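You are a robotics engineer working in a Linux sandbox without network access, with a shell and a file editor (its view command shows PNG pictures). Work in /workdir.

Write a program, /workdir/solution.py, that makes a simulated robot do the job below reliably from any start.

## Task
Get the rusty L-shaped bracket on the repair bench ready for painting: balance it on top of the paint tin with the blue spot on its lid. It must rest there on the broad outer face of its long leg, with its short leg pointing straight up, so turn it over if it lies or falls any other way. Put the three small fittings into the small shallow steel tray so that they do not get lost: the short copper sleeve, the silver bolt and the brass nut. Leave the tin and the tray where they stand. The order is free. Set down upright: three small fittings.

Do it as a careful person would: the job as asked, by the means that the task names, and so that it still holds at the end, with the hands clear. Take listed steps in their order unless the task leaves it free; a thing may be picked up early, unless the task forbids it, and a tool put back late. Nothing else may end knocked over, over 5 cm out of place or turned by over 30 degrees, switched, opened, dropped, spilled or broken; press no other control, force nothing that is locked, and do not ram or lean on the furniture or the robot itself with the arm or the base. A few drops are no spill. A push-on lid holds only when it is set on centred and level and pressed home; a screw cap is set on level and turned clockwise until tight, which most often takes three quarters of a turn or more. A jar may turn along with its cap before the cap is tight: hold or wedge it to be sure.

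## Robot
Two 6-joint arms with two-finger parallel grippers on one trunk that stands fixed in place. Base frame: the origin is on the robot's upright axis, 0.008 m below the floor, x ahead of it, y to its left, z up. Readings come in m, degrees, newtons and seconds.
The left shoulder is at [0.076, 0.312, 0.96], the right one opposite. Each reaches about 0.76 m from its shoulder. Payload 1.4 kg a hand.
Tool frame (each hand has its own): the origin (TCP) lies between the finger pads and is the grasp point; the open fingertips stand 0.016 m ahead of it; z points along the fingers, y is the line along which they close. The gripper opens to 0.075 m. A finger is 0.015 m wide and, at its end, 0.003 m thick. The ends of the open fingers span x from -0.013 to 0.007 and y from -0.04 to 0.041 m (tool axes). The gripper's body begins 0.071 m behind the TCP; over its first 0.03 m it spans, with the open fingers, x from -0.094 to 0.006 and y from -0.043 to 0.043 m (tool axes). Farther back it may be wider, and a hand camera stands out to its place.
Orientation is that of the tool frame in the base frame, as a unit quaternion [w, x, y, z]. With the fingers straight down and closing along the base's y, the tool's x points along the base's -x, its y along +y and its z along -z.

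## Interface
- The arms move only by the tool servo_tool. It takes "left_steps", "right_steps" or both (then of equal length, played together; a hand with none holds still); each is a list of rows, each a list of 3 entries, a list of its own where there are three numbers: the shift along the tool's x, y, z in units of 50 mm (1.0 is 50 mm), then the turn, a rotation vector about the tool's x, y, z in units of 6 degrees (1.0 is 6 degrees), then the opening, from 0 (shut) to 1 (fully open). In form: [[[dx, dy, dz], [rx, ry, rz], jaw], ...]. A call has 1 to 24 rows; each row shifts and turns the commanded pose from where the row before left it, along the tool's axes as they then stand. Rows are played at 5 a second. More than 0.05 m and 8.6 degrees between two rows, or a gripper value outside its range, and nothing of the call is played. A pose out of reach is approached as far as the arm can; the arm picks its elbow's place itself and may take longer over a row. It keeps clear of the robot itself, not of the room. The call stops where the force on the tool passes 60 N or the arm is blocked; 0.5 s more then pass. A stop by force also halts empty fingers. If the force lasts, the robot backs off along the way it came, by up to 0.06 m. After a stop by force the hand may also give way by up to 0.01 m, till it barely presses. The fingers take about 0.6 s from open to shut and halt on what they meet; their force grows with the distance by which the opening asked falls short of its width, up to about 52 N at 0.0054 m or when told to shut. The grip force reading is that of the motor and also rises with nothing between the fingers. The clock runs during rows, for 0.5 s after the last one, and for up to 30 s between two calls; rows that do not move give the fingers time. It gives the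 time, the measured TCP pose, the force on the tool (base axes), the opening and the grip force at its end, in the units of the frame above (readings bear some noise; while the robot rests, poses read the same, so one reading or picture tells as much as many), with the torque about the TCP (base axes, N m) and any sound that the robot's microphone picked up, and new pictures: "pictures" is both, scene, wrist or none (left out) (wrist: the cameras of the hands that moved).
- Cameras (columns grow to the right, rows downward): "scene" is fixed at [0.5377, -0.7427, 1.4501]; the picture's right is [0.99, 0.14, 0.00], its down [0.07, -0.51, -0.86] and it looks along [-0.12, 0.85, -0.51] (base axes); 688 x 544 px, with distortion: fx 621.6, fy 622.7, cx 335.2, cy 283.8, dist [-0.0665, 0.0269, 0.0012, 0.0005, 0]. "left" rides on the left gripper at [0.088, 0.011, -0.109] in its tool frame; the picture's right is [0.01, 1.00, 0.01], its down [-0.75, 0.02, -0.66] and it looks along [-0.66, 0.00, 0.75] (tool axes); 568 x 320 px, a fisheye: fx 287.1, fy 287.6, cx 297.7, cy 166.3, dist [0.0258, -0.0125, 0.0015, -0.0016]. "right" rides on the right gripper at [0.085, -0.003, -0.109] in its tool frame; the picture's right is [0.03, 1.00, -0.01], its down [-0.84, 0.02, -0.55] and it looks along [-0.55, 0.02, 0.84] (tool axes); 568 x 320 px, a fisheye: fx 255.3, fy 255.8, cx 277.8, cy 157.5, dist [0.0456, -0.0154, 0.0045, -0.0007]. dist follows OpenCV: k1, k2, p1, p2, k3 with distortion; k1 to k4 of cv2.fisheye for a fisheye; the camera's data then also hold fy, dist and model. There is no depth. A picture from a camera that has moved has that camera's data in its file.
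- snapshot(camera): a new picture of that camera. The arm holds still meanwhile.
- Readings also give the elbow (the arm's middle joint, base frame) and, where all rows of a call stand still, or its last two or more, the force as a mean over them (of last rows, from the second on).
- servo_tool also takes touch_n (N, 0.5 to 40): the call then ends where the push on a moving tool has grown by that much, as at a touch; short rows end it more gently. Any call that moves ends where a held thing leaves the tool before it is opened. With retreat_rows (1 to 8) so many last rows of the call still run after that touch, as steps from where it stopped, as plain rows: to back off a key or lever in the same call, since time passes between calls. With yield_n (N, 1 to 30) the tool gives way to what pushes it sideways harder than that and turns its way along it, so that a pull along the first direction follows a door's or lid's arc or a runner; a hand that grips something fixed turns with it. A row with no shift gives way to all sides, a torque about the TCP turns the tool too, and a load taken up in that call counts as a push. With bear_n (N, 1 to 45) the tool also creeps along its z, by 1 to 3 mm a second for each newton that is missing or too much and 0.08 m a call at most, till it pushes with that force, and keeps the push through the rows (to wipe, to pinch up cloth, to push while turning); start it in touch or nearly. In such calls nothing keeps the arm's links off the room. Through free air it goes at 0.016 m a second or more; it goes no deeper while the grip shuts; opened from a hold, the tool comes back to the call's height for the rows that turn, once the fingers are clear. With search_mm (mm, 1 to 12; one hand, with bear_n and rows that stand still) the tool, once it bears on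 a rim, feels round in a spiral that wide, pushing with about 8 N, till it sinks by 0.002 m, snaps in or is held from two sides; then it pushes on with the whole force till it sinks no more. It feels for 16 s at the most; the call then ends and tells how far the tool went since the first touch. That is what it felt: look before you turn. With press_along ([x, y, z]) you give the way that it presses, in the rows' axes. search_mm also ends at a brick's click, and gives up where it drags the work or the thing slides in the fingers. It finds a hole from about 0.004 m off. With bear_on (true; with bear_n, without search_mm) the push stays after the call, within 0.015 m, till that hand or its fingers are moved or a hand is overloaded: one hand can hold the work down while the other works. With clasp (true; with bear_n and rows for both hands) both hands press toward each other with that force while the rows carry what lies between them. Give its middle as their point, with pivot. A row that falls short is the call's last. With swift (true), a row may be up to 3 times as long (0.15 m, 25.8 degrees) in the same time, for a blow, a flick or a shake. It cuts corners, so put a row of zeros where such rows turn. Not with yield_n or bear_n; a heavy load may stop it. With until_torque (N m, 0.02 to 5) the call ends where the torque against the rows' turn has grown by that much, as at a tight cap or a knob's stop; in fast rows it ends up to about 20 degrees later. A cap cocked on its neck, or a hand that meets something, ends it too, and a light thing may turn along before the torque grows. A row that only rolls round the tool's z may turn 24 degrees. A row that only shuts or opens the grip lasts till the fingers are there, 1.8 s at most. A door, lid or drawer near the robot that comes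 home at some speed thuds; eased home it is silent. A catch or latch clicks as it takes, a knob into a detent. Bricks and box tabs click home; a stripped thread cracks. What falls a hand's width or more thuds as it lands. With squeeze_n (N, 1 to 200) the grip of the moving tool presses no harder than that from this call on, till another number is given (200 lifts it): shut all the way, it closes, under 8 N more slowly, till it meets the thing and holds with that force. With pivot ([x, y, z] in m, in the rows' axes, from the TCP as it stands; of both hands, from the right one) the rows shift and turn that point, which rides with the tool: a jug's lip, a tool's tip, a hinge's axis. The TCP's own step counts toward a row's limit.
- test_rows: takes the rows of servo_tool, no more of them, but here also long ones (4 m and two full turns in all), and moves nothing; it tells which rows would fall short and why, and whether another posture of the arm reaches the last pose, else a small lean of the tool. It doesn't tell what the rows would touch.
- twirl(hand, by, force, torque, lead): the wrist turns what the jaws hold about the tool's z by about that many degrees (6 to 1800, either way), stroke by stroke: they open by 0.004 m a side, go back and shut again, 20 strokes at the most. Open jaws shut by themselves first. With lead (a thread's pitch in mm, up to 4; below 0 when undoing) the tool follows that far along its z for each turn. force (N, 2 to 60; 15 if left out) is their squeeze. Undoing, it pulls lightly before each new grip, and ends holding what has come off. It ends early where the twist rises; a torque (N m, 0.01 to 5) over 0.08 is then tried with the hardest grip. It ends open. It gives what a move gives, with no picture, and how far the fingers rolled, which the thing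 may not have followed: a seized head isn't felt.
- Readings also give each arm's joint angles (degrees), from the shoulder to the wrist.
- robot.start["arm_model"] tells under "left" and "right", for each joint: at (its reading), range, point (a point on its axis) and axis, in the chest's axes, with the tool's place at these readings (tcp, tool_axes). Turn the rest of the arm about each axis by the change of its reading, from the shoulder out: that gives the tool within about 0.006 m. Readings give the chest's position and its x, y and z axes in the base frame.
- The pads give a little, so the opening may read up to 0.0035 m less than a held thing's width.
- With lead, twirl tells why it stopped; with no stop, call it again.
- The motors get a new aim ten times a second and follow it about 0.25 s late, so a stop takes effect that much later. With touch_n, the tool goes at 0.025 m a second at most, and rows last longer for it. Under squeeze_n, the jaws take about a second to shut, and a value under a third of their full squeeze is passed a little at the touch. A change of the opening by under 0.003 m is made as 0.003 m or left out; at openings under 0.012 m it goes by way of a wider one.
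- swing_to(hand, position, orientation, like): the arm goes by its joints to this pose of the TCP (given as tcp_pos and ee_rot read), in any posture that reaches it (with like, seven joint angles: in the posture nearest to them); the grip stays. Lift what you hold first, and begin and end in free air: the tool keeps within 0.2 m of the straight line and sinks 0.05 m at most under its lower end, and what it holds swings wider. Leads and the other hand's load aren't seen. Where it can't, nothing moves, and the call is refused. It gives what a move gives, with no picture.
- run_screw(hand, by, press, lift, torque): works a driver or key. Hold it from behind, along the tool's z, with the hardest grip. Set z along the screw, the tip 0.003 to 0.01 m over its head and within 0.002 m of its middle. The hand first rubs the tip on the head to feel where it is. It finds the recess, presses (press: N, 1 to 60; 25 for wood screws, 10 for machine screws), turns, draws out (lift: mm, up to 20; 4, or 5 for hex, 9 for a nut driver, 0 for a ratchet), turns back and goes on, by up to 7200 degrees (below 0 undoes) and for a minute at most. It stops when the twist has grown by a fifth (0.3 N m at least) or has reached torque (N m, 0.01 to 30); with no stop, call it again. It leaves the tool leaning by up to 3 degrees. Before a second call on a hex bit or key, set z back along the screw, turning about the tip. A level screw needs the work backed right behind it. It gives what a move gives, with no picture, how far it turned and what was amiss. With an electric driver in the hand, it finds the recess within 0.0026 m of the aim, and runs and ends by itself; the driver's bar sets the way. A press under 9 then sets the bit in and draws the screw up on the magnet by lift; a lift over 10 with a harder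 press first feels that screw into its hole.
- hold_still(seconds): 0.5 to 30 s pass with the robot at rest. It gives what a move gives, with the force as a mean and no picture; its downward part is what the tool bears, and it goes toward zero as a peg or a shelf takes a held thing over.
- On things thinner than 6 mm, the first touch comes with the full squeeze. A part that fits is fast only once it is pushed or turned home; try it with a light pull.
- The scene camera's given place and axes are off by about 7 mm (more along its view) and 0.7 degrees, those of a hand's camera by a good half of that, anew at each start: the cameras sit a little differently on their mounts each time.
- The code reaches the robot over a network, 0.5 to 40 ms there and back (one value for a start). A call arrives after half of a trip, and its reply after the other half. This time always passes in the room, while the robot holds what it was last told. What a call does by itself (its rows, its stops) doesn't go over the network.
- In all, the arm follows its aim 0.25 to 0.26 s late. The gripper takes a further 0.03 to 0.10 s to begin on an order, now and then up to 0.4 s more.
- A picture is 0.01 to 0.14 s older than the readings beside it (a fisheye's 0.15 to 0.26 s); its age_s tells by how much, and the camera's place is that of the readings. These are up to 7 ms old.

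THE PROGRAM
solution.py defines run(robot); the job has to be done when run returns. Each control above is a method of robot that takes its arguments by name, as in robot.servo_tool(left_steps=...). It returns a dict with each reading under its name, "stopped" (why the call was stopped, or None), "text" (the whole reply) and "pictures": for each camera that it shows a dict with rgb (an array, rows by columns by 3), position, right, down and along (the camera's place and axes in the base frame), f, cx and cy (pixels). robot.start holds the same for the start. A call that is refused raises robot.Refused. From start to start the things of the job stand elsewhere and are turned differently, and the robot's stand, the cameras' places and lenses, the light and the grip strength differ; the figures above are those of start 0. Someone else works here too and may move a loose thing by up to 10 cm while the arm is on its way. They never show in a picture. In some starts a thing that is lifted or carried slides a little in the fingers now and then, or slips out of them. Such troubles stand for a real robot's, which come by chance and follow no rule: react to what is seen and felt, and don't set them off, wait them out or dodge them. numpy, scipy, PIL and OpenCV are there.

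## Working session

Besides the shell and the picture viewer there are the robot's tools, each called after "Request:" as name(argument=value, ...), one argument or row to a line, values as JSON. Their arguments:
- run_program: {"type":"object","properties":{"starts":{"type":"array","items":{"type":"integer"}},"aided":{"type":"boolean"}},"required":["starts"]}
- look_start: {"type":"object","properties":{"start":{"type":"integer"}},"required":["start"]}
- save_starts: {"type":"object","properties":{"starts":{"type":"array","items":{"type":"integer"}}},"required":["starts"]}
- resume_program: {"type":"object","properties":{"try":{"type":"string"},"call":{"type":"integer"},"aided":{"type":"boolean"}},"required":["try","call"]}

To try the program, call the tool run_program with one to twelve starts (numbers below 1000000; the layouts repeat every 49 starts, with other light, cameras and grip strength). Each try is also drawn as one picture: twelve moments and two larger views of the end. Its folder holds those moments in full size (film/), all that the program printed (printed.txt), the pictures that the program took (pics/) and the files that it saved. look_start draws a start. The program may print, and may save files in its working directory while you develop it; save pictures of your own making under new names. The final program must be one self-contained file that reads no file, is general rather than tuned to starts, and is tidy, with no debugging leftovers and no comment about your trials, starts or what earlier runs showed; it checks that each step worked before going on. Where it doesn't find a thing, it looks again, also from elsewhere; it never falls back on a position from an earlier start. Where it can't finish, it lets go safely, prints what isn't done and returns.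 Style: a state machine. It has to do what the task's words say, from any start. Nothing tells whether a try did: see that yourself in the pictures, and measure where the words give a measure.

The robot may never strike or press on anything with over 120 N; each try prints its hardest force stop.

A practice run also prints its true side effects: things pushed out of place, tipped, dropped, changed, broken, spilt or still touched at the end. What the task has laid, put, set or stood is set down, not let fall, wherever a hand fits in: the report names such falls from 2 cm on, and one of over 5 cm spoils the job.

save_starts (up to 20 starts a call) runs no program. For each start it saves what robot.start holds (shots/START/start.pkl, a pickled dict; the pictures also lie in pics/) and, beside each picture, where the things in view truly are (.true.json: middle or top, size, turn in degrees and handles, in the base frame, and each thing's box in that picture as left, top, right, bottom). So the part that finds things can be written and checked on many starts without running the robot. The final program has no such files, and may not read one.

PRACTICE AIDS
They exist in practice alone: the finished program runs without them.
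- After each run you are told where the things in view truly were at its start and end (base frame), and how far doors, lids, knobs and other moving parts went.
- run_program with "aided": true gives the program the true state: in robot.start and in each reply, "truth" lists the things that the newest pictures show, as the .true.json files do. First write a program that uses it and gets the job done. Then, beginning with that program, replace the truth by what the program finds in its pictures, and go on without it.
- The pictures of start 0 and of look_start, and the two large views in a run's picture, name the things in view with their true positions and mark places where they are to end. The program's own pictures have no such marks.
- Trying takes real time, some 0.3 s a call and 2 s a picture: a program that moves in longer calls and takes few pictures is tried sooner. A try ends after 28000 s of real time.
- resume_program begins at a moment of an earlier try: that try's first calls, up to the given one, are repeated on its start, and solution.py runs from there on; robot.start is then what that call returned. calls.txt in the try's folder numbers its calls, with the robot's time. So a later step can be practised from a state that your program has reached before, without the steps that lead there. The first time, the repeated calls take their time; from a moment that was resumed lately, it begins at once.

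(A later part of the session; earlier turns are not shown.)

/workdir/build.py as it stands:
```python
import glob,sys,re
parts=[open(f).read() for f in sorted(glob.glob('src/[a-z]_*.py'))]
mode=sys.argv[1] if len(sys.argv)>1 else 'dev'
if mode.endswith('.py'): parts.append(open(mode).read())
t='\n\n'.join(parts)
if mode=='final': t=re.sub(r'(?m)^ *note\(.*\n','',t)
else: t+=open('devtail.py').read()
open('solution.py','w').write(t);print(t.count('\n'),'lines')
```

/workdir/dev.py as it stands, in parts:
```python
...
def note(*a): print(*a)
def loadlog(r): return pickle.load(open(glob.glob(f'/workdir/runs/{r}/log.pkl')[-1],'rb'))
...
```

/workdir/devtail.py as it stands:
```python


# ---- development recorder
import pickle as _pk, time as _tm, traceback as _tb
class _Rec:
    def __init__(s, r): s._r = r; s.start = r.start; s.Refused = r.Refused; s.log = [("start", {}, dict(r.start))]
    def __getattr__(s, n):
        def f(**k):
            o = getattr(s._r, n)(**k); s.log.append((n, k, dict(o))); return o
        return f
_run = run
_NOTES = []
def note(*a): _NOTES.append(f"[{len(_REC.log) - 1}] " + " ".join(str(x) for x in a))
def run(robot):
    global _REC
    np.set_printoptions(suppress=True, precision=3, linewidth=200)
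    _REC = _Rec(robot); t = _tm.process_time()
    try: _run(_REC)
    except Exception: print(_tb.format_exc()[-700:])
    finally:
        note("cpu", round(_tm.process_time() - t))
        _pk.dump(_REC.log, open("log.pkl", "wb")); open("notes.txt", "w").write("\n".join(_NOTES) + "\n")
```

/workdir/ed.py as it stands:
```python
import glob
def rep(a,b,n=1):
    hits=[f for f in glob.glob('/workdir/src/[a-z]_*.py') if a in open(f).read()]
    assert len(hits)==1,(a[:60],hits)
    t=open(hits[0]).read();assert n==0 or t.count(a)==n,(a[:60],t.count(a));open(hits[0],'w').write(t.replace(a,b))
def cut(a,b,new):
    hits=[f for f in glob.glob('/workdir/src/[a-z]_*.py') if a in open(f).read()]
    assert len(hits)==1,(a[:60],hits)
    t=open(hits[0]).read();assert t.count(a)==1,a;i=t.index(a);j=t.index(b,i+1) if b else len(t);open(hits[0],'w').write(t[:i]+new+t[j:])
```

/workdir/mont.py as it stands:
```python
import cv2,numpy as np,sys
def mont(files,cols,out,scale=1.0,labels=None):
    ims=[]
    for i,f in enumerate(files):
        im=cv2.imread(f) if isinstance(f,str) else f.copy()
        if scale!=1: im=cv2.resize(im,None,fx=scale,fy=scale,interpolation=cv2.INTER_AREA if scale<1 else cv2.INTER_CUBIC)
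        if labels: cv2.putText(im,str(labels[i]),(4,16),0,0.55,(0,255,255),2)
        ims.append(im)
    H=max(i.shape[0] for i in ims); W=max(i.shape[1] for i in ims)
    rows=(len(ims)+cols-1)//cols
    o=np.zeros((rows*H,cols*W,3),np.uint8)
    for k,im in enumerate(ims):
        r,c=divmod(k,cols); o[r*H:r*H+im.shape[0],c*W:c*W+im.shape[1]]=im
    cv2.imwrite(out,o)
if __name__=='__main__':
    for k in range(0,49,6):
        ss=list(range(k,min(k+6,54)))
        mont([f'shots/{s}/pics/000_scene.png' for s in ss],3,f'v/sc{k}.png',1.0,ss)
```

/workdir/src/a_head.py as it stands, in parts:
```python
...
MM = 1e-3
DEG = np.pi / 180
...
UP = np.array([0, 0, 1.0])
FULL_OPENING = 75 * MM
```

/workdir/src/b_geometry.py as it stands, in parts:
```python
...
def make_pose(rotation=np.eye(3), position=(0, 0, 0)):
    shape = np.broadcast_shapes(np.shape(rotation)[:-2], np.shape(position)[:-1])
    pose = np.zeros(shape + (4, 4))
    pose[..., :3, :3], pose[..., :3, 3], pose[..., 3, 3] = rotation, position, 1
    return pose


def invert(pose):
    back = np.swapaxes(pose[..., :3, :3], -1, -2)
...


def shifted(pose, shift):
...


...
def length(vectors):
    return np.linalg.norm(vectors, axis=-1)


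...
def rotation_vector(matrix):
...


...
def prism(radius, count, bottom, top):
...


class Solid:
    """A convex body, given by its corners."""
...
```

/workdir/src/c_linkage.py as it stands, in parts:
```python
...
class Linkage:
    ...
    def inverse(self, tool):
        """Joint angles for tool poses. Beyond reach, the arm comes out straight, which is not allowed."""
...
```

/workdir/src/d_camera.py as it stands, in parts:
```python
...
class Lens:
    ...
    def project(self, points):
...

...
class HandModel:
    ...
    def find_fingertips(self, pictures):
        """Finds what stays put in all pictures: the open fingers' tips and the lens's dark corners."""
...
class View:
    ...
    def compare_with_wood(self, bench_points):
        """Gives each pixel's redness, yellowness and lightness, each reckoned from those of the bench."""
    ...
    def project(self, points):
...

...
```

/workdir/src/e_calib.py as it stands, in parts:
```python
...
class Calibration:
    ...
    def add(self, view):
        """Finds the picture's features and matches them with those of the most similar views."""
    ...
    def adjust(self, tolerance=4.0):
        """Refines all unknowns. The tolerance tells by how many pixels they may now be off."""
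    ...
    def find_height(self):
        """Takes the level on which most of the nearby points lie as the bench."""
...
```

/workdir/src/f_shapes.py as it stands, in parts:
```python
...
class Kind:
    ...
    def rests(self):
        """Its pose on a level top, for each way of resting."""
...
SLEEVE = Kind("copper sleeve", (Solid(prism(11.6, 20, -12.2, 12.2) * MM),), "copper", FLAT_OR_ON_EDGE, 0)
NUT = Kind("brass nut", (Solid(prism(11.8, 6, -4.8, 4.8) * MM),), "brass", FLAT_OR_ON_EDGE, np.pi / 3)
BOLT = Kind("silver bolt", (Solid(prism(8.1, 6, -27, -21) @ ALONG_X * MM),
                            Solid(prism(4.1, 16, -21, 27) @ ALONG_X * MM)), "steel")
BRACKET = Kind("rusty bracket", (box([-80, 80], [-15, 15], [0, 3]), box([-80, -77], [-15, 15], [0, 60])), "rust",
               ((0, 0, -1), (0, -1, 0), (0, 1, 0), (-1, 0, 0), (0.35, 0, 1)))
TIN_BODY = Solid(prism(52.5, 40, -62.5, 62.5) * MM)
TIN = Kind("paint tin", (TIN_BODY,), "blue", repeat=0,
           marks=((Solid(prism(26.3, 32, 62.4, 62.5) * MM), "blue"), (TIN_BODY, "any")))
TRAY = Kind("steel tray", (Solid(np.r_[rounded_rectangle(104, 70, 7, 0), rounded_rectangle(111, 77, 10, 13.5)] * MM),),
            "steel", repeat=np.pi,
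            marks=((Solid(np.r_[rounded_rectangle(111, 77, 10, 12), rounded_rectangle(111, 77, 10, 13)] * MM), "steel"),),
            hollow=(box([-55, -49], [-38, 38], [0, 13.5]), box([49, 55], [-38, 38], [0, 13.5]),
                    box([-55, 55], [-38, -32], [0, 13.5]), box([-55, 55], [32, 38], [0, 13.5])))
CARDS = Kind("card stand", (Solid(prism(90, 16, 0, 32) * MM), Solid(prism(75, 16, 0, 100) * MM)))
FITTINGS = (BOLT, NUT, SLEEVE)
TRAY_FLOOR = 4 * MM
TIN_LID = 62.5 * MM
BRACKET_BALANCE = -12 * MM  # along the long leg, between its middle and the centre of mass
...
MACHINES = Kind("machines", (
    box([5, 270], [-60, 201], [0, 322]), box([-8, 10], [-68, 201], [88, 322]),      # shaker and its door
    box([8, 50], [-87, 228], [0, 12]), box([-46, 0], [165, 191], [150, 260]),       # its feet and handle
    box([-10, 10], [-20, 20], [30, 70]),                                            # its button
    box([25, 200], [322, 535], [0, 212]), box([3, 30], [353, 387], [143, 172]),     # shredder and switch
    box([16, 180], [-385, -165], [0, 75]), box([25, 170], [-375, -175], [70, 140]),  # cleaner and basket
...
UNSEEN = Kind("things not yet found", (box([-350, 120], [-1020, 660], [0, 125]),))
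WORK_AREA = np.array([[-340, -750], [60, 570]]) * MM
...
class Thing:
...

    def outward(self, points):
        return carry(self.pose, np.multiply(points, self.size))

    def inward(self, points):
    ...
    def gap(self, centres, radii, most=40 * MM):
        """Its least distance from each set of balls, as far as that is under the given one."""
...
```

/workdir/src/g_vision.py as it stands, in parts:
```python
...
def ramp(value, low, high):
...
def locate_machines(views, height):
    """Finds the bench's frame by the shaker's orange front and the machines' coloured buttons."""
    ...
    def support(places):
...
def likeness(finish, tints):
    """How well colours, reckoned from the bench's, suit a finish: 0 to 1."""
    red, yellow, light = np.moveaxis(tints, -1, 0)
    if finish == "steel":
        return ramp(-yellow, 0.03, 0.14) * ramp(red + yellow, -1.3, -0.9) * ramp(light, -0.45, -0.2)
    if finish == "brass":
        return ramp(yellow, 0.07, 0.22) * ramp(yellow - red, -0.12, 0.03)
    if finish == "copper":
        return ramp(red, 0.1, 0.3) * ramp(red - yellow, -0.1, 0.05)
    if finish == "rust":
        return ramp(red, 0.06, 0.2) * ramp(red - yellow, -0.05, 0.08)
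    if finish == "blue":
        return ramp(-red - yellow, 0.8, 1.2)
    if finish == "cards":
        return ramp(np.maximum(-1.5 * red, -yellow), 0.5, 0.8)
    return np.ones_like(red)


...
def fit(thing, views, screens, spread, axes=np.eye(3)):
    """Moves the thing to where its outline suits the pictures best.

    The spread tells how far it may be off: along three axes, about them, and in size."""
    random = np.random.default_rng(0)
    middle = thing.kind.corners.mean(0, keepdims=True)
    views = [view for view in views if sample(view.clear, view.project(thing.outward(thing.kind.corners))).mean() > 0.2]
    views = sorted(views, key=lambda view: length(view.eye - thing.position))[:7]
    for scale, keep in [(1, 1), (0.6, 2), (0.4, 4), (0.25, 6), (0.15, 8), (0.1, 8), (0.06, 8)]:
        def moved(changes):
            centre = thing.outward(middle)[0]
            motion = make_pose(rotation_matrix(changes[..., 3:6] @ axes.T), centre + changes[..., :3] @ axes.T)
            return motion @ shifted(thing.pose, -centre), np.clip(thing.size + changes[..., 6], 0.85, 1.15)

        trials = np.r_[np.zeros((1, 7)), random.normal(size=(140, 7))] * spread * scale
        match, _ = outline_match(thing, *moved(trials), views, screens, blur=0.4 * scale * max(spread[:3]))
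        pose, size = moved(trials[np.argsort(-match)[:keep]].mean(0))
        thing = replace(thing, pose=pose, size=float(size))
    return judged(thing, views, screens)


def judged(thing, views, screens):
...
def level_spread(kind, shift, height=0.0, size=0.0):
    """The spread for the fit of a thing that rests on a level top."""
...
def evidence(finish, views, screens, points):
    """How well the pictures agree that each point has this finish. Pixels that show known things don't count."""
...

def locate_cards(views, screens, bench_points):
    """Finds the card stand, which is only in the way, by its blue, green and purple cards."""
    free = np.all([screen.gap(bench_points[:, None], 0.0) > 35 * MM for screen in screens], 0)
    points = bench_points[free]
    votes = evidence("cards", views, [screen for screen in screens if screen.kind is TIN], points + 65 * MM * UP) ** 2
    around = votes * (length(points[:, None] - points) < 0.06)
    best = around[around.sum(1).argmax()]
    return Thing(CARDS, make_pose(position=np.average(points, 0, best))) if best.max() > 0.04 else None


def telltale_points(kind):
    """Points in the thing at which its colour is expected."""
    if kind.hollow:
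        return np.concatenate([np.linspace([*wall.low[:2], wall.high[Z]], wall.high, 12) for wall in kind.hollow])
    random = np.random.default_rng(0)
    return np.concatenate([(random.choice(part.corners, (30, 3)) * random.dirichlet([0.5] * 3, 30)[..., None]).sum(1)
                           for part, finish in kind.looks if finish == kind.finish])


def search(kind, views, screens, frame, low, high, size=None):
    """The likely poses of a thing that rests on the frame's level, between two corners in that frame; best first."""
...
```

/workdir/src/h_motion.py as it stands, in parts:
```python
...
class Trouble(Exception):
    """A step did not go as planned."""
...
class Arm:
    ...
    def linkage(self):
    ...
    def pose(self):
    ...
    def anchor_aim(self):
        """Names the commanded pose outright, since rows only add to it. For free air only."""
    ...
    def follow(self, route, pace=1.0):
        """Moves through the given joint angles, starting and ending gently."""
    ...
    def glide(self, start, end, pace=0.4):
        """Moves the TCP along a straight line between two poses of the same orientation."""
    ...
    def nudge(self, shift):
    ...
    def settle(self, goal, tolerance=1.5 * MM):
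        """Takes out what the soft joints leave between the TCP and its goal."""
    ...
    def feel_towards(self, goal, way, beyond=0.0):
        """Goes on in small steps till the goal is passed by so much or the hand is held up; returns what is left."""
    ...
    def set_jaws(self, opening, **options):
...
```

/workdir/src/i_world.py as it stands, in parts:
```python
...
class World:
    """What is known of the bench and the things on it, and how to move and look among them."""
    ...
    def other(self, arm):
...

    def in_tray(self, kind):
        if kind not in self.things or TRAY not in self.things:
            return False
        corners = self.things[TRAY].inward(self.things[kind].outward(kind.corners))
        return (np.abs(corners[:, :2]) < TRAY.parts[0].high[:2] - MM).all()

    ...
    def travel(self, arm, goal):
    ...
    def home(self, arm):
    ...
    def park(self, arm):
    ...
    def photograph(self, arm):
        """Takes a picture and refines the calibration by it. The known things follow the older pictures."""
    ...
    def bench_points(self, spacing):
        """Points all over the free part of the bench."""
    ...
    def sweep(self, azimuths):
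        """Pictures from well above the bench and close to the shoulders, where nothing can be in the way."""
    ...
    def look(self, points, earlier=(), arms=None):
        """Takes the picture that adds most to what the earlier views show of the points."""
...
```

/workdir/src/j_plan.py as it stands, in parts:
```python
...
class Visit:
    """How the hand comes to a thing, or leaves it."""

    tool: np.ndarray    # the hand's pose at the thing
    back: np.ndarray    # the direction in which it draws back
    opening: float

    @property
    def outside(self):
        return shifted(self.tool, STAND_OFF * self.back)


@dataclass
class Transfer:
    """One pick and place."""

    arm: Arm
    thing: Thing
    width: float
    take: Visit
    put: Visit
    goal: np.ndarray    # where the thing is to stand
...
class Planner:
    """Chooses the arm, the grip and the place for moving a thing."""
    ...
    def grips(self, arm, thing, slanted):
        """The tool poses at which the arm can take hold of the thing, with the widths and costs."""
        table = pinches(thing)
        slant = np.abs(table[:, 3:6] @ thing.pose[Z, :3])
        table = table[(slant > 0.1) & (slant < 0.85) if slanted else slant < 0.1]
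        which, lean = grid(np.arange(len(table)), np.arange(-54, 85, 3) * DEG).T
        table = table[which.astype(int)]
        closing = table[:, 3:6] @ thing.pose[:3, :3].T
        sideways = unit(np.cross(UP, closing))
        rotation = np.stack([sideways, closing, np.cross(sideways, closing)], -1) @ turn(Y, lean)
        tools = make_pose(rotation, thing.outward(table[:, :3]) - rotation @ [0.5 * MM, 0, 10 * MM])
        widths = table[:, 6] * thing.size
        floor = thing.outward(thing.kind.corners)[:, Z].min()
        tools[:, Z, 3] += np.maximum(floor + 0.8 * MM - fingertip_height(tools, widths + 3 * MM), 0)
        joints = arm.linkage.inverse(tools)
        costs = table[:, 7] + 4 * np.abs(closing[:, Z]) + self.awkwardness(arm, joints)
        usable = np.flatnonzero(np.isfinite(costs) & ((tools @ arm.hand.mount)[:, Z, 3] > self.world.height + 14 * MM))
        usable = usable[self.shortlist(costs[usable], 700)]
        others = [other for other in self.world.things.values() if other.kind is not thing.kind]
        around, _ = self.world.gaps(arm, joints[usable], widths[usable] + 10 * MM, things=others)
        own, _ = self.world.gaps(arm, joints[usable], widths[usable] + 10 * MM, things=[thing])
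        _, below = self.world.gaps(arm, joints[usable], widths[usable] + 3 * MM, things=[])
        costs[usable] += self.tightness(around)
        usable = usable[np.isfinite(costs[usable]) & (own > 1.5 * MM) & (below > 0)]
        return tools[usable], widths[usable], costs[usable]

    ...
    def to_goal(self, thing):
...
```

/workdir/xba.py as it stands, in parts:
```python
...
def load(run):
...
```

```bash
cd /workdir && cat > /tmp/e.py <<'E'
from ed import *
cut('def locate_cards','def telltale_points','''def locate_cards(views, screens, points):
    """Finds the card stand, which is only in the way, by its blue, green and purple cards."""
    votes = evidence("cards", views, screens, points + 65 * MM * UP) ** 2
    around = votes * (length(points[:, None] - points) < 0.07)
    best = around[around.sum(1).argmax()]
    return Thing(CARDS, make_pose(position=np.average(points, 0, best))) if best.sum() > 0.05 else None


''')
rep("ramp(np.maximum(-1.5 * red, -yellow), 0.5, 0.8)","ramp(np.maximum(-1.7 * red, -yellow), 0.6, 0.9)")
rep("(Solid(prism(90, 16, 0, 32) * MM), Solid(prism(75, 16, 0, 100) * MM))","(Solid(prism(82, 16, 0, 32) * MM), Solid(prism(70, 16, 0, 100) * MM))")
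rep("FITTINGS = (BOLT, NUT, SLEEVE)\n","FITTINGS = (BOLT, NUT, SLEEVE)\nLOOSE = (TIN, TRAY, BRACKET, SLEEVE, NUT, BOLT)\n")
rep('''    def outward(self, points):''','''    @property
    def tilt(self):
        """How far it leans from that way of resting."""
        return np.arccos(min(self.kind.rests[self.rest][Z, :3] @ self.pose[Z, :3], 1))

    @property
    def corners(self):
        return self.outward(self.kind.corners)

    @property
    def foot(self):
        return self.corners[:, Z].min()

    def outward(self, points):''')
rep("thing.outward(thing.kind.corners)[:, Z].min()","thing.foot")
rep("view.project(thing.outward(thing.kind.corners))","view.project(thing.corners)")
rep("self.things[TRAY].inward(self.things[kind].outward(kind.corners))","self.things[TRAY].inward(self.things[kind].corners)")
rep('''    def in_tray(self, kind):''','''    def apart_from(self, *kinds):
        return [thing for thing in self.things.values() if thing.kind not in kinds]

    def in_tray(self, kind):''')
rep("[other for other in self.world.things.values() if other.kind is not thing.kind]","self.world.apart_from(thing.kind)",0)
rep("for other in self.world.things.values() if other.kind is not thing.kind]","for other in self.world.apart_from(thing.kind)]",0)
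E
PYTHONPATH=. python /tmp/e.py; git init -q . 2>/dev/null; mv src/j_plan.py src/k_plan.py
cat > src/j_finder.py <<'E'
# ----------------------------------------------------------------------------------------- finding

class Finder:
    """Keeps track of where the loose things are."""

    CONVINCING = 0.42
    MOST_SEARCHES = 5

    def __init__(self, world):
        self.world = world
        self.since = dict.fromkeys(LOOSE, 0)    # for each thing, the first picture since it last moved
        self.unsure = set()                     # the things that need a close look
        self.last_seen = {}
        self.searches = Counter()

    def views(self, kind):
        return self.world.views[self.since[kind]:]

    def screens(self, kind):
        return self.world.apart_from(kind, UNSEEN, CARDS)

    def doubt(self, kind):
        """The thing may have moved: the pictures so far no longer count for it."""
        self.since[kind] = len(self.world.views)
        self.unsure.add(kind)

    @property
    def missing(self):
        return [kind for kind in LOOSE if kind not in self.world.things and self.searches[kind] < self.MOST_SEARCHES]

    def locate_bench(self, tolerance):
        """Finds the bench's height and frame in all pictures so far; tells whether it could."""
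        world = self.world
        for arm in world.arms:
            arm.hand.find_fingertips([view.rgb for view in world.views if view.hand is arm.hand])
        world.calibration.adjust(tolerance)
        world.calibration.find_height()
        if world.height is None:
            return False
        world.calibration.adjust(6)
        machines = locate_machines(world.views, world.height)
        if machines is not None:
            world.things[MACHINES] = machines
            for view in world.views:
                view.compare_with_wood(world.bench_points(15 * MM))
        return machines is not None

    def look_over(self, points, earlier, turns):
        """Pictures from high enough to pass over whatever may stand on the bench."""
        world = self.world
        for arm in world.arms:
            world.park(arm)
        world.things[UNSEEN] = replace(world.things[MACHINES], kind=UNSEEN)
        try:
            first = len(world.views)
            for arms in turns:
                world.look(points, earlier + world.views[first:], arms)
        finally:
            del world.things[UNSEEN]

    def look_for(self, kind):
        """Looks round the place where the thing was lost; failing that, over the whole bench."""
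        world = self.world
        if kind in self.last_seen and self.searches[kind] == 0:
            points = world.bench_points(0.03)
            points = points[length(points - self.last_seen[kind].position) < 0.13 + kind.radius]
            if len(points):
                return self.look_over(points, self.views(kind), [world.arms] * 3)
        return self.look_over(world.bench_points(0.06), self.views(kind), [[arm] for arm in world.arms for _ in range(4)])

    def places(self, kind, near=None):
        """Where a thing may rest: for each top a frame on it, and two corners in that frame."""
        things = self.world.things
        tops = [(things[MACHINES].pose, *WORK_AREA)]
        if kind in FITTINGS and TRAY in things:
            tops.append((shifted(things[TRAY].pose, TRAY_FLOOR * UP), TRAY.parts[0].low[:2], TRAY.parts[0].high[:2]))
        if kind is BRACKET and TIN in things:
            tops.append((shifted(things[TIN].pose, TIN_LID * things[TIN].size * UP), TIN_BODY.low[:2], TIN_BODY.high[:2]))
        for frame, low, high in tops:
            if near is not None:
                centre = carry(invert(frame), [near.position])[0, :2]
                low, high = np.maximum(low, centre - 20 * MM), np.minimum(high, centre + 20 * MM)
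            if (low < high).all() and (near is None or abs(frame[Z, 3] - near.foot) < 20 * MM):
                yield frame, low, high

    def candidates(self, kind, near=None):
        """The poses in which the pictures may show the thing, best first."""
        others = self.screens(kind)
        found = [thing for place in self.places(kind, near) for thing in search(kind, self.views(kind), others, *place)]
        found = [thing for thing in found if min(other.gap(thing.corners[None], 0.0)[0] for other in others) > -12 * MM]
        return sorted(found, key=lambda thing: -thing.score)

    def find(self, kind):
        self.searches[kind] += 1
        found = self.candidates(kind)
        note("find", kind.name, [(round(t.score, 2), t.rest, t.position) for t in found[:3]])
        if found and found[0].score > 0.7 * self.CONVINCING:
            self.world.things[kind] = found[0]
            self.unsure.add(kind)

    def find_cards(self):
        """The card stand is kept at the shredder's end of the bench."""
        points = self.world.bench_points(15 * MM)
        points = points[self.world.things[MACHINES].inward(points)[:, Y] > 0.2]
        cards = locate_cards(self.world.views, self.world.apart_from(MACHINES, CARDS), points)
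        if cards is not None:
            self.world.things[CARDS] = cards

    def look_at(self, thing, count):
        points = thing.corners if thing.kind is not TIN else thing.corners[thing.kind.corners[:, Z] > 0] + 3 * MM * UP
        first = len(self.world.views)
        for _ in range(count):
            self.world.look(points, self.world.views[first:])
        return self.world.views[first:]

    def inspect(self, kind):
        """Measures a thing in new pictures from close by. If they do not show it, it counts as lost."""
        things = self.world.things
        fresh = self.look_at(things[kind], 2)
        screens = self.screens(kind)
        expected = things.pop(kind)
        self.unsure.discard(kind)
        found = [fit(thing, fresh, screens, level_spread(kind, 3 * MM, size=0.03))
                 for thing in [expected, *self.candidates(kind, expected)[:3]]]
        best = max(found, key=lambda thing: thing.score * (1 if thing.rest == expected.rest else 0.93))
        note("inspect", kind.name, [(round(t.score, 2), t.rest) for t in found], round(best.seen, 2), round(best.size, 3), best.position, (best.position - expected.position) / MM)
        if best.score > self.CONVINCING:
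            things[kind] = self.last_seen[kind] = best
            self.searches[kind] = 0
        else:
            self.last_seen[kind] = expected
            self.since[kind] = len(self.world.views) - len(fresh)

    def confirm(self, kind, view):
        """Tells whether the picture shows the thing where it should be, and corrects its place by it."""
        expected = self.world.things[kind]
        thing = fit(expected, [view], self.screens(kind), level_spread(kind, 2.5 * MM) * [1, 1, 1, 1, 1, 0.3, 1])
        note("confirm", kind.name, round(thing.score, 2), round(expected.score, 2), round(thing.seen, 2), (thing.position - expected.position) / MM)
        if thing.seen < 0.3:
            return True
        if thing.score < 0.55 * expected.score or length(thing.position - expected.position) > 7 * MM:
            return False
        if thing.seen > 0.6 and thing.score > 0.75 * expected.score:
            self.world.things[kind] = replace(expected, pose=thing.pose)
        return True

    def in_hand(self, arm, view):
        """The thing in the fingers, as the picture shows it."""
        expected = judged(replace(arm.load, pose=view.tool @ arm.load.pose), [view], [])
        slid = fit(expected, [view], [], np.array([4 * MM, MM, 4 * MM, DEG, 12 * DEG, DEG, 0]), view.tool[:3, :3])
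        note("in hand", arm.load.kind.name, round(expected.score, 2), round(slid.score, 2), round(slid.seen, 2), (slid.position - expected.position) @ view.tool[:3, :3] / MM, rotation_vector(slid.pose[:3, :3] @ expected.pose[:3, :3].T) @ view.tool[:3, :3] / DEG)
        best = slid if slid.score > 1.35 * expected.score else expected
        return replace(best, pose=invert(view.tool) @ best.pose)
E
cat > src/l_job.py <<'E'
# ----------------------------------------------------------------------------------- state machine

class State(enum.Enum):
    SURVEY = enum.auto()
    FIND = enum.auto()
    INSPECT = enum.auto()
    CHOOSE = enum.auto()
    APPROACH = enum.auto()
    GRIP = enum.auto()
    DRAG = enum.auto()
    LIFT = enum.auto()
    CARRY = enum.auto()
    SET_DOWN = enum.auto()
    RELEASE = enum.auto()
    RECOVER = enum.auto()
    FINISH = enum.auto()
    DONE = enum.auto()


class Job:
    """Each state has a method of the same name, which does one step, checks it and returns the next state."""

    MOST_SETBACKS = 4

    def __init__(self, robot):
        self.robot = robot
        self.world = World(robot)
        self.things = self.world.things
        self.finder = Finder(self.world)
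        self.planner = Planner(self.world)
        self.plan = None
        self.setbacks = 0

    def run(self):
        state = State.SURVEY
        while state is not State.DONE:
            note(state.name)
            try:
                state = getattr(self, state.name.lower())()
            except (Trouble, self.robot.Refused) as trouble:
                print(f"{state.name}: {trouble}")
                note("TROUBLE", trouble)
                self.setbacks += 1
                state = State.DONE

    def survey(self):
        world = self.world
        for arm in world.arms:
            raised = shifted(arm.pose, max(1.02 - arm.pose[Z, 3], 0) * UP)
            arm.follow([*arm.linkage.inverse(np.linspace(arm.pose, raised, 4)), world.home(arm)])
            arm.anchor_aim()
        for azimuths in ([-35, 0, 30], [-70, 60, 85]):
            world.sweep(azimuths)
            if self.finder.locate_bench(tolerance=30):
                break
        else:
            return State.FINISH
        self.finder.look_for(TIN)
        self.finder.locate_bench(tolerance=6)
        for kind in LOOSE:
            self.finder.find(kind)
        self.finder.find_cards()
        return State.INSPECT

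    def find(self):
        kind = self.finder.missing[0]
        self.finder.look_for(kind)
        self.finder.find(kind)
        return State.INSPECT

    def inspect(self):
        if self.finder.missing:
            return State.FIND
        for kind in LOOSE:
            if kind in self.finder.unsure:
                self.finder.inspect(kind)
                return State.INSPECT
        return State.CHOOSE

    def is_done(self, kind):
        if kind is not BRACKET:
            return self.world.in_tray(kind) and self.things[kind].rest == 0
        if BRACKET not in self.things or TIN not in self.things:
            return False
        bracket, tin = self.things[BRACKET], self.things[TIN]
        return bracket.rest == 0 and length(bracket.outward([[BRACKET_BALANCE, 0, 0]]) - tin.outward([TIN_LID * UP]))[0] < 15 * MM

    def choose(self):
        for kind in (*FITTINGS, BRACKET):
            if kind in self.things and not self.is_done(kind):
                self.plan = self.planner.to_goal(self.things[kind])
                if self.plan:
                    note("plan", kind.name, self.plan.arm.side, self.plan.width, self.plan.arm.linkage.inverse(self.plan.take.tool) / DEG, self.plan.take.opening, self.plan.arm.linkage.inverse(self.plan.put.tool) / DEG, self.plan.put.opening)
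                    return State.APPROACH
        return State.FINISH

    def approach(self):
        plan, arm, kind = self.plan, self.plan.arm, self.plan.thing.kind
        self.world.park(self.world.other(arm))
        arm.jaws = FULL_OPENING
        arm.set_jaws(plan.take.opening)
        self.world.travel(arm, arm.linkage.inverse(plan.take.outside))
        arm.settle(plan.take.outside)
        if not self.finder.confirm(kind, self.world.photograph(arm)):
            self.finder.doubt(kind)
            raise Trouble(f"the {kind.name} is no longer where it was")
        plan.take.tool = shifted(plan.take.tool, self.things[kind].position - plan.thing.position)
        return State.GRIP

    def grip(self):
        plan, arm, kind = self.plan, self.plan.arm, self.plan.thing.kind
        left = arm.feel_towards(plan.take.tool, -plan.take.back)
        note("arrived", left / MM, (plan.take.tool - arm.pose)[:3, 3] / MM, rotation_vector((invert(plan.take.tool) @ arm.pose)[:3, :3]) / DEG)
        if left > 5 * MM:
            raise Trouble(f"the hand was held up on its way to the {kind.name}")
        arm.set_jaws(0, squeeze_n=200 if kind is BRACKET else 30)
        note("shut", arm.opening, plan.width, arm.reply[arm.side + "_grasp_force"])
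        if not -5 * MM < arm.opening - plan.width < 4 * MM:
            raise Trouble(f"the fingers did not meet the {kind.name} as they should")
        thing = self.things.pop(kind)
        arm.load = replace(thing, pose=invert(arm.pose) @ thing.pose)
        return State.LIFT

    def lift(self):
        arm = self.plan.arm
        arm.glide(self.plan.take.tool, self.plan.take.outside)
        arm.load = self.finder.in_hand(arm, self.world.photograph(arm))
        return State.CARRY

    def carry(self):
        plan, arm = self.plan, self.plan.arm
        self.world.travel(arm, arm.linkage.inverse(plan.put.outside))
        arm.settle(plan.put.outside)
        view = self.world.photograph(arm)
        arm.load = self.finder.in_hand(arm, view)
        if not self.finder.confirm(plan.support.kind, view):
            raise Trouble(f"the {plan.support.kind.name} is no longer where it was")
        plan.goal = shifted(plan.goal, self.things[plan.support.kind].position - plan.support.position)
        plan.put.tool = shifted(plan.put.tool, (plan.goal - plan.put.tool @ arm.load.pose)[:3, 3])
        return State.SET_DOWN

    def set_down(self):
        arm, put = self.plan.arm, self.plan.put
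        arm.feel_towards(shifted(put.tool, 4 * MM * UP), -put.back)
        left = arm.feel_towards(put.tool, -UP, beyond=6 * MM)
        note("down", left / MM, (put.tool - arm.pose)[:3, 3] / MM, arm.reply[arm.side + "_ft_force"])
        if left > 6 * MM:
            raise Trouble("held up")
        arm.nudge(4 * MM * UP)
        return State.RELEASE

    def release(self):
        plan, arm = self.plan, self.plan.arm
        arm.set_jaws(plan.put.opening)
        self.things[arm.load.kind] = replace(plan.thing, pose=plan.goal)
        self.finder.doubt(arm.load.kind)
        arm.load = None
        arm.glide(plan.put.tool, plan.put.outside)
        return State.INSPECT

    def finish(self):
        for arm in self.world.arms:
            self.world.park(arm)
        print("not done:", [kind.name for kind in (*FITTINGS, BRACKET) if not self.is_done(kind)])
        return State.DONE


def run(robot):
    Job(robot).run()
E
python build.py dev
```

```text
1764 lines
```

Request:
run_program(
  starts=[1,0],
  aided=true,
)

```text
start 1: the program ran to its end; ended at 465 s after 197 calls; force stops 0; side effects: drip tray is still touched; picture: runs/012_start1/film.png
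truly, at the start (base frame, m): rusty bracket middle [0.441, -0.149, 0.923], turned -72.0 degrees; bedroom paint tin middle [0.481, 0.05, 0.954], turned -82.0 degrees; large bolt middle [0.481, 0.437, 0.899], turned 141.0 degrees; drip tray top [0.489, 0.237, 0.897], turned -5.0 degrees; large brass nut middle [0.622, 0.189, 0.898], turned 101.0 degrees; large coupling middle [0.58, 0.436, 0.905], turned 161.0 degrees; drip tray middle [0.489, 0.237, 0.9], turned -5.0 degrees; expired card middle [0.59, 0.562, 0.946], turned -146.0 degrees; card stand middle [0.568, 0.595, 0.908], turned -146.0 degrees; expired card middle [0.573, 0.588, 0.946], turned -146.0 degrees; expired card middle [0.559, 0.608, 0.946], turned -146.0 degrees; wire wheel middle [0.623, -0.497, 1.043], turned to 0.0 degrees (shut 0.0, open 360.0); expired card middle [0.545, 0.628, 0.946], turned -146.0 degrees; wire wheel switch middle [0.539, -0.644, 0.938], turned to -0.0 degrees (shut 0.0, open 50.0); paint shaker start button middle [0.713, 0.19, 0.943], slid to -0.0 (shut 0.0, open 0.004)
truly, at the end (base frame, m): rusty bracket middle [0.441, -0.149, 0.923], turned -72.0 degrees; bedroom paint tin middle [0.481, 0.05, 0.954], turned -82.0 degrees; large bolt middle [0.497, 0.231, 0.903], turned 145.0 degrees; drip tray top [0.488, 0.235, 0.897], turned -5.0 degrees; large brass nut middle [0.622, 0.189, 0.898], turned 101.0 degrees; large coupling middle [0.58, 0.436, 0.905], turned 161.0 degrees; drip tray middle [0.488, 0.235, 0.9], turned -5.0 degrees; paint shaker start button middle [0.713, 0.19, 0.943], slid to -0.0 (shut 0.0, open 0.004); paint shaker door middle [0.71, 0.265, 1.098], turned to 0.0 degrees (shut 0.0, open 110.0); wire wheel middle [0.623, -0.497, 1.043], turned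 to 0.0 degrees (shut 0.0, open 360.0); wire wheel switch middle [0.539, -0.644, 0.938], turned to -0.0 degrees (shut 0.0, open 50.0); expired card middle [0.59, 0.562, 0.946], turned -146.0 degrees; expired card middle [0.573, 0.588, 0.946], turned -146.0 degrees; card stand middle [0.568, 0.595, 0.908], turned -146.0 degrees; expired card middle [0.559, 0.608, 0.946], turned -146.0 degrees; ultrasonic cleaner start button middle [0.73, -0.139, 0.933], slid to -0.0 (shut 0.0, open 0.004)
truly, parts that move: wire wheel turns from 0 (shut) to 360 (open) degrees: 0 at the start, 0 to 0 on the way, 0 at the end; wire wheel switch turns from 0 (shut) to 50 (open) degrees: -0 at the start, -0 to -0 on the way, -0 at the end; paint shaker start button slides from 0 (shut) to 4 (open) mm: -0 at the start, -0 to -0 on the way, -0 at the end; paint shaker door turns from 0 (shut) to 110 (open) degrees: 0 at the start, 0 to 0 on the way, 0 at the end; shredder switch turns from 0 (shut) to 50 (open) degrees: 0 at the start, 0 to 0 on the way, 0 at the end; ultrasonic cleaner start button slides from 0 (shut) to 4 (open) mm: -0 at the start, -0 to -0 on the way, -0 at the end; spare bolts drawer slides from 0 (shut) to 112 (open) mm: 0 at the start, 0 to 0 on the way, 0 at the end; paint shaker clamp slides from 0 (shut) to 36 (open) mm: 0 at the start, 0 to 0 on the way, 0 at the end
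GRIP: the fingers did not meet the silver bolt as they should

start 0: the program ran to its end; ended at 489 s after 199 calls; force stops 0; side effects: none; picture: runs/012_start0/film.png
truly, at the start (base frame, m): rusty bracket middle [0.501, -0.231, 0.938], turned -104.0 degrees; bedroom paint tin middle [0.621, -0.143, 0.969], turned 164.0 degrees; large bolt middle [0.654, 0.139, 0.914], turned 21.0 degrees; drip tray top [0.45, 0.078, 0.912], turned -11.0 degrees; large brass nut middle [0.559, 0.24, 0.913], turned 140.0 degrees; large coupling middle [0.669, 0.108, 0.92], turned -108.0 degrees; expired card middle [0.481, 0.535, 0.961], turned -31.0 degrees; expired card middle [0.493, 0.556, 0.961], turned -31.0 degrees; expired card middle [0.506, 0.577, 0.961], turned -31.0 degrees; card stand middle [0.501, 0.569, 0.923], turned -31.0 degrees; expired card middle [0.522, 0.603, 0.961], turned -31.0 degrees; drip tray middle [0.45, 0.078, 0.915], turned -11.0 degrees; wire wheel middle [0.638, -0.505, 1.058], turned to 0.0 degrees (shut 0.0, open 360.0); wire wheel switch middle [0.562, -0.657, 0.953], turned to -0.0 degrees (shut 0.0, open 50.0)
truly, at the end (base frame, m): rusty bracket middle [0.501, -0.231, 0.938], turned -104.0 degrees; bedroom paint tin middle [0.621, -0.143, 0.969], turned 164.0 degrees; large bolt middle [0.654, 0.139, 0.914], turned 21.0 degrees; drip tray top [0.45, 0.078, 0.912], turned -11.0 degrees; large brass nut middle [0.466, 0.075, 0.917], turned 140.0 degrees; large coupling middle [0.669, 0.108, 0.92], turned -108.0 degrees; paint shaker start button middle [0.694, 0.186, 0.958], slid to -0.0 (shut 0.0, open 0.004); paint shaker door middle [0.686, 0.259, 1.113], turned to 0.0 degrees (shut 0.0, open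 110.0); drip tray middle [0.45, 0.078, 0.915], turned -11.0 degrees; cleaner tank middle [0.827, -0.075, 1.01], turned -86.0 degrees; ultrasonic cleaner middle [0.827, -0.075, 0.945], turned -86.0 degrees; ultrasonic cleaner start button middle [0.727, -0.143, 0.948], slid to -0.0 (shut 0.0, open 0.004); paint shaker cradle middle [0.861, 0.268, 1.07], turned to 0.0 degrees (shut -12.0, open 12.0); paint shaker clamp middle [0.807, 0.264, 1.187], slid to 0.0 (shut 0.0, open 0.036); paint shaker cord middle [0.992, 0.125, 0.941]; wire wheel middle [0.638, -0.505, 1.058], turned to 0.0 degrees (shut 0.0, open 360.0)
truly, parts that move: wire wheel turns from 0 (shut) to 360 (open) degrees: 0 at the start, 0 to 0 on the way, 0 at the end; wire wheel switch turns from 0 (shut) to 50 (open) degrees: -0 at the start, -0 to -0 on the way, -0 at the end; shredder switch turns from 0 (shut) to 50 (open) degrees: 0 at the start, 0 to 0 on the way, 0 at the end; paint shaker door turns from 0 (shut) to 110 (open) degrees: 0 at the start, 0 to 0 on the way, 0 at the end; paint shaker start button slides from 0 (shut) to 4 (open) mm: -0 at the start, -0 to -0 on the way, -0 at the end; ultrasonic cleaner start button slides from 0 (shut) to 4 (open) mm: -0 at the start, -0 to -0 on the way, -0 at the end; paint shaker cradle turns from -12 (shut) to 12 (open) degrees: 0 at the start, 0 to 0 on the way, 0 at the end; paint shaker clamp slides from 0 (shut) to 36 (open) mm: 0 at the start, 0 to 0 on the way, 0 at the end
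APPROACH: the copper sleeve is no longer where it was
```

```bash
cd /workdir
sed -i 's/np.set_printoptions(suppress=True, precision=3, linewidth=200)/np.set_printoptions(suppress=True, precision=3, linewidth=200, legacy="1.25")/' devtail.py
for s in 1 0; do sed 's/np.float64//g' runs/012_start$s/notes.txt | grep -v -e INSPECT -e '] find' | cut -c1-210; done; python -c "
from dev import *
L=loadlog('012_start1');print(L[-1][2]['text'][:900])
print([ (i,c) for i,(n,a,d) in enumerate(L) for c in d['pictures']][-7:],sum(len(d['pictures']) for n,a,d in L))
ims=[p['rgb'][::-1,::-1,::-1] for r in ('012_start1','012_start0') for p in [p for n,a,d in loadlog(r) for p in d['pictures'].values()][-6:]]
mont(ims,3,'v/a.png',.9)"
```

```text
[0] SURVEY
[53] inspect paint tin [((0.8), 0), ((0.81), 0)] 1.0 0.986 [0.482 0.048 0.954] [-2.421  0.948  0.   ]
[59] inspect steel tray [((0.76), 0), ((0.76), 0)] 1.0 0.976 [0.493 0.234 0.893] [ 0.099 -0.28   0.   ]
[63] inspect rusty bracket [((0.81), 0), ((0.81), 0), ((0.59), 0), ((0.59), 0)] 1.0 0.986 [ 0.441 -0.152  0.893] [-0.576 -1.11   0.   ]
[67] inspect copper sleeve [((0.89), 0), ((0.89), 0), ((0.89), 0), ((0.89), 0)] 1.0 0.949 [0.585 0.434 0.905] [-1.118 -0.003  0.   ]
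[71] inspect brass nut [((0.87), 0), ((0.87), 0), ((0.87), 0), ((0.87), 0)] 1.0 1.097 [0.625 0.185 0.898] [-2.501 -0.076 -0.   ]
[76] inspect silver bolt [((0.61), 0), ((0.61), 0), ((0.58), 0), ((0.49), 0)] 1.0 1.007 [0.487 0.435 0.901] [ 0.555 -1.103 -0.   ]
[76] CHOOSE
[76] plan silver bolt left 0.008257764311468237 [20.987 35.398 74.348 55.992 23.17  57.136] 0.034257764311468236 [-6.015 28.882 84.523 42.722 12.999 26.941] 0.024257764311468238
[76] APPROACH
[79] confirm silver bolt 0.58 0.61 1.0 [ 1.699 -1.521  0.   ]
[79] GRIP
[91] arrived 0.7082090615698493 [-0.081  0.597 -0.764] [-0.548 -0.511  0.685]
[92] shut 0.0083 0.008257764311468237 34.8
[92] LIFT
[94] in hand silver bolt 0.25 0.55 0.36 [ 2.476 -0.227 -4.765] [-0.35  -3.98  -0.748]
[94] CARRY
[101] in hand silver bolt 0.35 0.33 0.35 [-0.219 -1.129 -0.158] [ 0.3   17.518 -0.795]
[101] confirm steel tray 0.77 0.76 0.91 [ 0.22  -1.806  0.   ]
[101] SET_DOWN
[112] down 2.4094576688986624 [-1.214  0.016 -2.409] [3.6, 0.7, 4.2]
[113] RELEASE
[120] inspect silver bolt [((0.34), 0)] 1.0 1.004 [0.501 0.226 0.905] [ 2.232 -6.005  0.   ]
[120] FIND
[131] inspect silver bolt [((0.34), 0), ((0.33), 0), ((0.3), 0), ((0.2), 0)] 0.92 0.996 [0.44  0.229 0.905] [1.994 0.27  0.   ]
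[131] FIND
[158] inspect silver bolt [((0.39), 0), ((0.41), 0), ((0.27), 0), ((0.14), 0)] 0.59 0.975 [0.466 0.2   0.904] [ 26.704 -27.573   0.   ]
[158] FIND
[184] inspect silver bolt [((0.51), 0), ((0.48), 0), ((0.47), 0), ((0.47), 0)] 0.91 0.904 [0.459 0.201 0.905] [2.079 0.078 0.   ]
[184] CHOOSE
[184] plan silver bolt left 0.007413843172281211 [-13.356  28.87   82.461  53.814  -2.1    -7.867] 0.033413843172281216 [-7.569 34.615 73.297 63.915 12.621 56.683] 0.033413843172281216
[184] APPROACH
[188] confirm silver bolt 0.39 0.51 0.59 [ 5.711 -1.225  0.   ]
[188] GRIP
[196] arrived -0.8124272760800528 [-0.252  0.1    0.797] [-0.329 -0.317  0.483]
[197] shut 0.0022 0.007413843172281211 31.2
[197] TROUBLE the fingers did not meet the silver bolt as they should
[197] cpu 79
[0] SURVEY
[53] inspect paint tin [((0.72), 0), ((0.72), 0)] 1.0 0.971 [ 0.618 -0.143  0.967] [-2.368  0.493  0.   ]
[58] inspect steel tray [((0.78), 0), ((0.78), 0)] 1.0 1.015 [0.45  0.077 0.906] [-0.314 -0.695  0.   ]
[64] inspect rusty bracket [((0.76), 0), ((0.76), 0), ((0.61), 0), ((0.61), 0)] 1.0 0.981 [ 0.499 -0.23   0.907] [-0.805  0.43   0.   ]
[70] inspect copper sleeve [((0.35), 0), ((0.36), 0), ((0.35), 0), ((0.36), 0)] 1.0 0.887 [0.669 0.107 0.919] [ 0.045 -0.577  0.   ]
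[70] FIND
[97] inspect copper sleeve [((0.41), 0), ((0.41), 0), ((0.41), 0), ((0.41), 0)] 1.0 0.857 [0.668 0.107 0.917] [-0.173 -0.359  0.   ]
[97] FIND
[120] inspect copper sleeve [((0.4), 0), ((0.4), 0), ((0.4), 0), ((0.4), 0)] 1.0 0.937 [0.667 0.106 0.918] [-1.675 -0.355  0.   ]
[120] FIND
[144] inspect copper sleeve [((0.5), 0), ((0.51), 0), ((0.51), 0), ((0.5), 0)] 1.0 0.91 [0.667 0.107 0.918] [1.089 0.199 0.   ]
[148] inspect brass nut [((0.89), 0), ((0.89), 0), ((0.89), 0), ((0.89), 0)] 1.0 1.065 [0.559 0.239 0.911] [-1.816 -0.787  0.   ]
[152] inspect silver bolt [((0.54), 0), ((0.53), 0), ((0.54), 0), ((0.39), 0)] 1.0 0.998 [0.651 0.139 0.913] [-4.195  0.849  0.   ]
[152] CHOOSE
[152] plan brass nut left 0.021768324461696013 [-6.687 43.185 57.77  58.097  1.505  3.925] 0.047768324461696016 [-29.669  35.712  69.133  55.156  -6.541 -17.378] 0.037768324461696014
[152] APPROACH
[157] confirm brass nut 0.9 0.89 1.0 [-0.205  0.379  0.   ]
[157] GRIP
[164] arrived -0.7566607991396614 [ 0.184 -0.283  0.781] [0.537 0.235 0.169]
[165] shut 0.0226 0.021768324461696013 25.5
[165] LIFT
[167] in hand brass nut 0.32 0.65 0.51 [-2.49   0.279  4.227] [-0.535 12.639  0.844]
[167] CARRY
[171] in hand brass nut 0.6 0.83 0.5 [-5.631 -0.997  5.659] [ -0.857 -19.137  -0.192]
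[171] confirm steel tray 0.86 0.78 0.61 [-0.015 -0.297  0.   ]
[171] SET_DOWN
[184] down -6.2490826893278895 [0.754 0.103 6.249] [0.2, -0.9, -0.9]
[185] RELEASE
[191] inspect brass nut [((0.69), 0)] 1.0 1.007 [0.464 0.074 0.915] [-10.11    2.507   0.   ]
[191] CHOOSE
[191] plan copper sleeve left 0.021091897460041607 [-20.383  53.444  48.59   31.413 -13.34  -12.329] 0.03709189746004161 [-37.144   4.89  120.69    9.544 -19.221 -18.296] 0.03709189746004161
[191] APPROACH
[199] confirm copper sleeve 0.22 0.51 1.0 [-0.543  0.931  0.   ]
[199] TROUBLE the copper sleeve is no longer where it was
[199] cpu 75
time_s: 465.3
left_tcp_pos: [0.4536, 0.206, 0.9105]
left_ee_rot: [0.098, 0.008, 0.995, -0.032]
left_ft_force: [0.2, -0.8, 1.2]
left_mean force: [1.16, -0.65, 2.32]
left_moment: [0.08, 0.03, -0.02]
left_grip_width: 0.0022
left_grasp_force: 31.2
left_joint angles: [11.6, 29.1, 0.0, 83.0, 56.2, 88.5, 10.9]
left_elbow: [0.205, 0.2699, 1.1911]
right_tcp_pos: [0.3019, -0.4681, 1.1151]
right_ee_rot: [0.256, 0.258, 0.928, -0.078]
right_ft_force: [3.0, -0.8, 2.0]
right_mean force: [2.43, -1.19, 2.98]
right_moment: [0.05, 0.03, 0.0]
right_grip_width: 0.075
right_grasp_force: 0.0
right_joint angles: [-35.0, -7.1, 0.0, 82.0, 74.1, 88.8, -3.6]
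right_elbow: [0.0499, -0.2928, 1.222]
left joints allow a turn about the tool's z of: [130.0, -110.0]
chest position: [0.0, -0.0001, 0.9599]
chest axes: [[1.0, 0.0, 0.0], [0.0, 1.0, 0.0], [0.0, 0.0, 1.0]]
[(172, 'right'), (174, 'right'), (176, 'right'), (178, 'right'), (181, 'left'), (184, 'left'), (188, 'left')] 64
```

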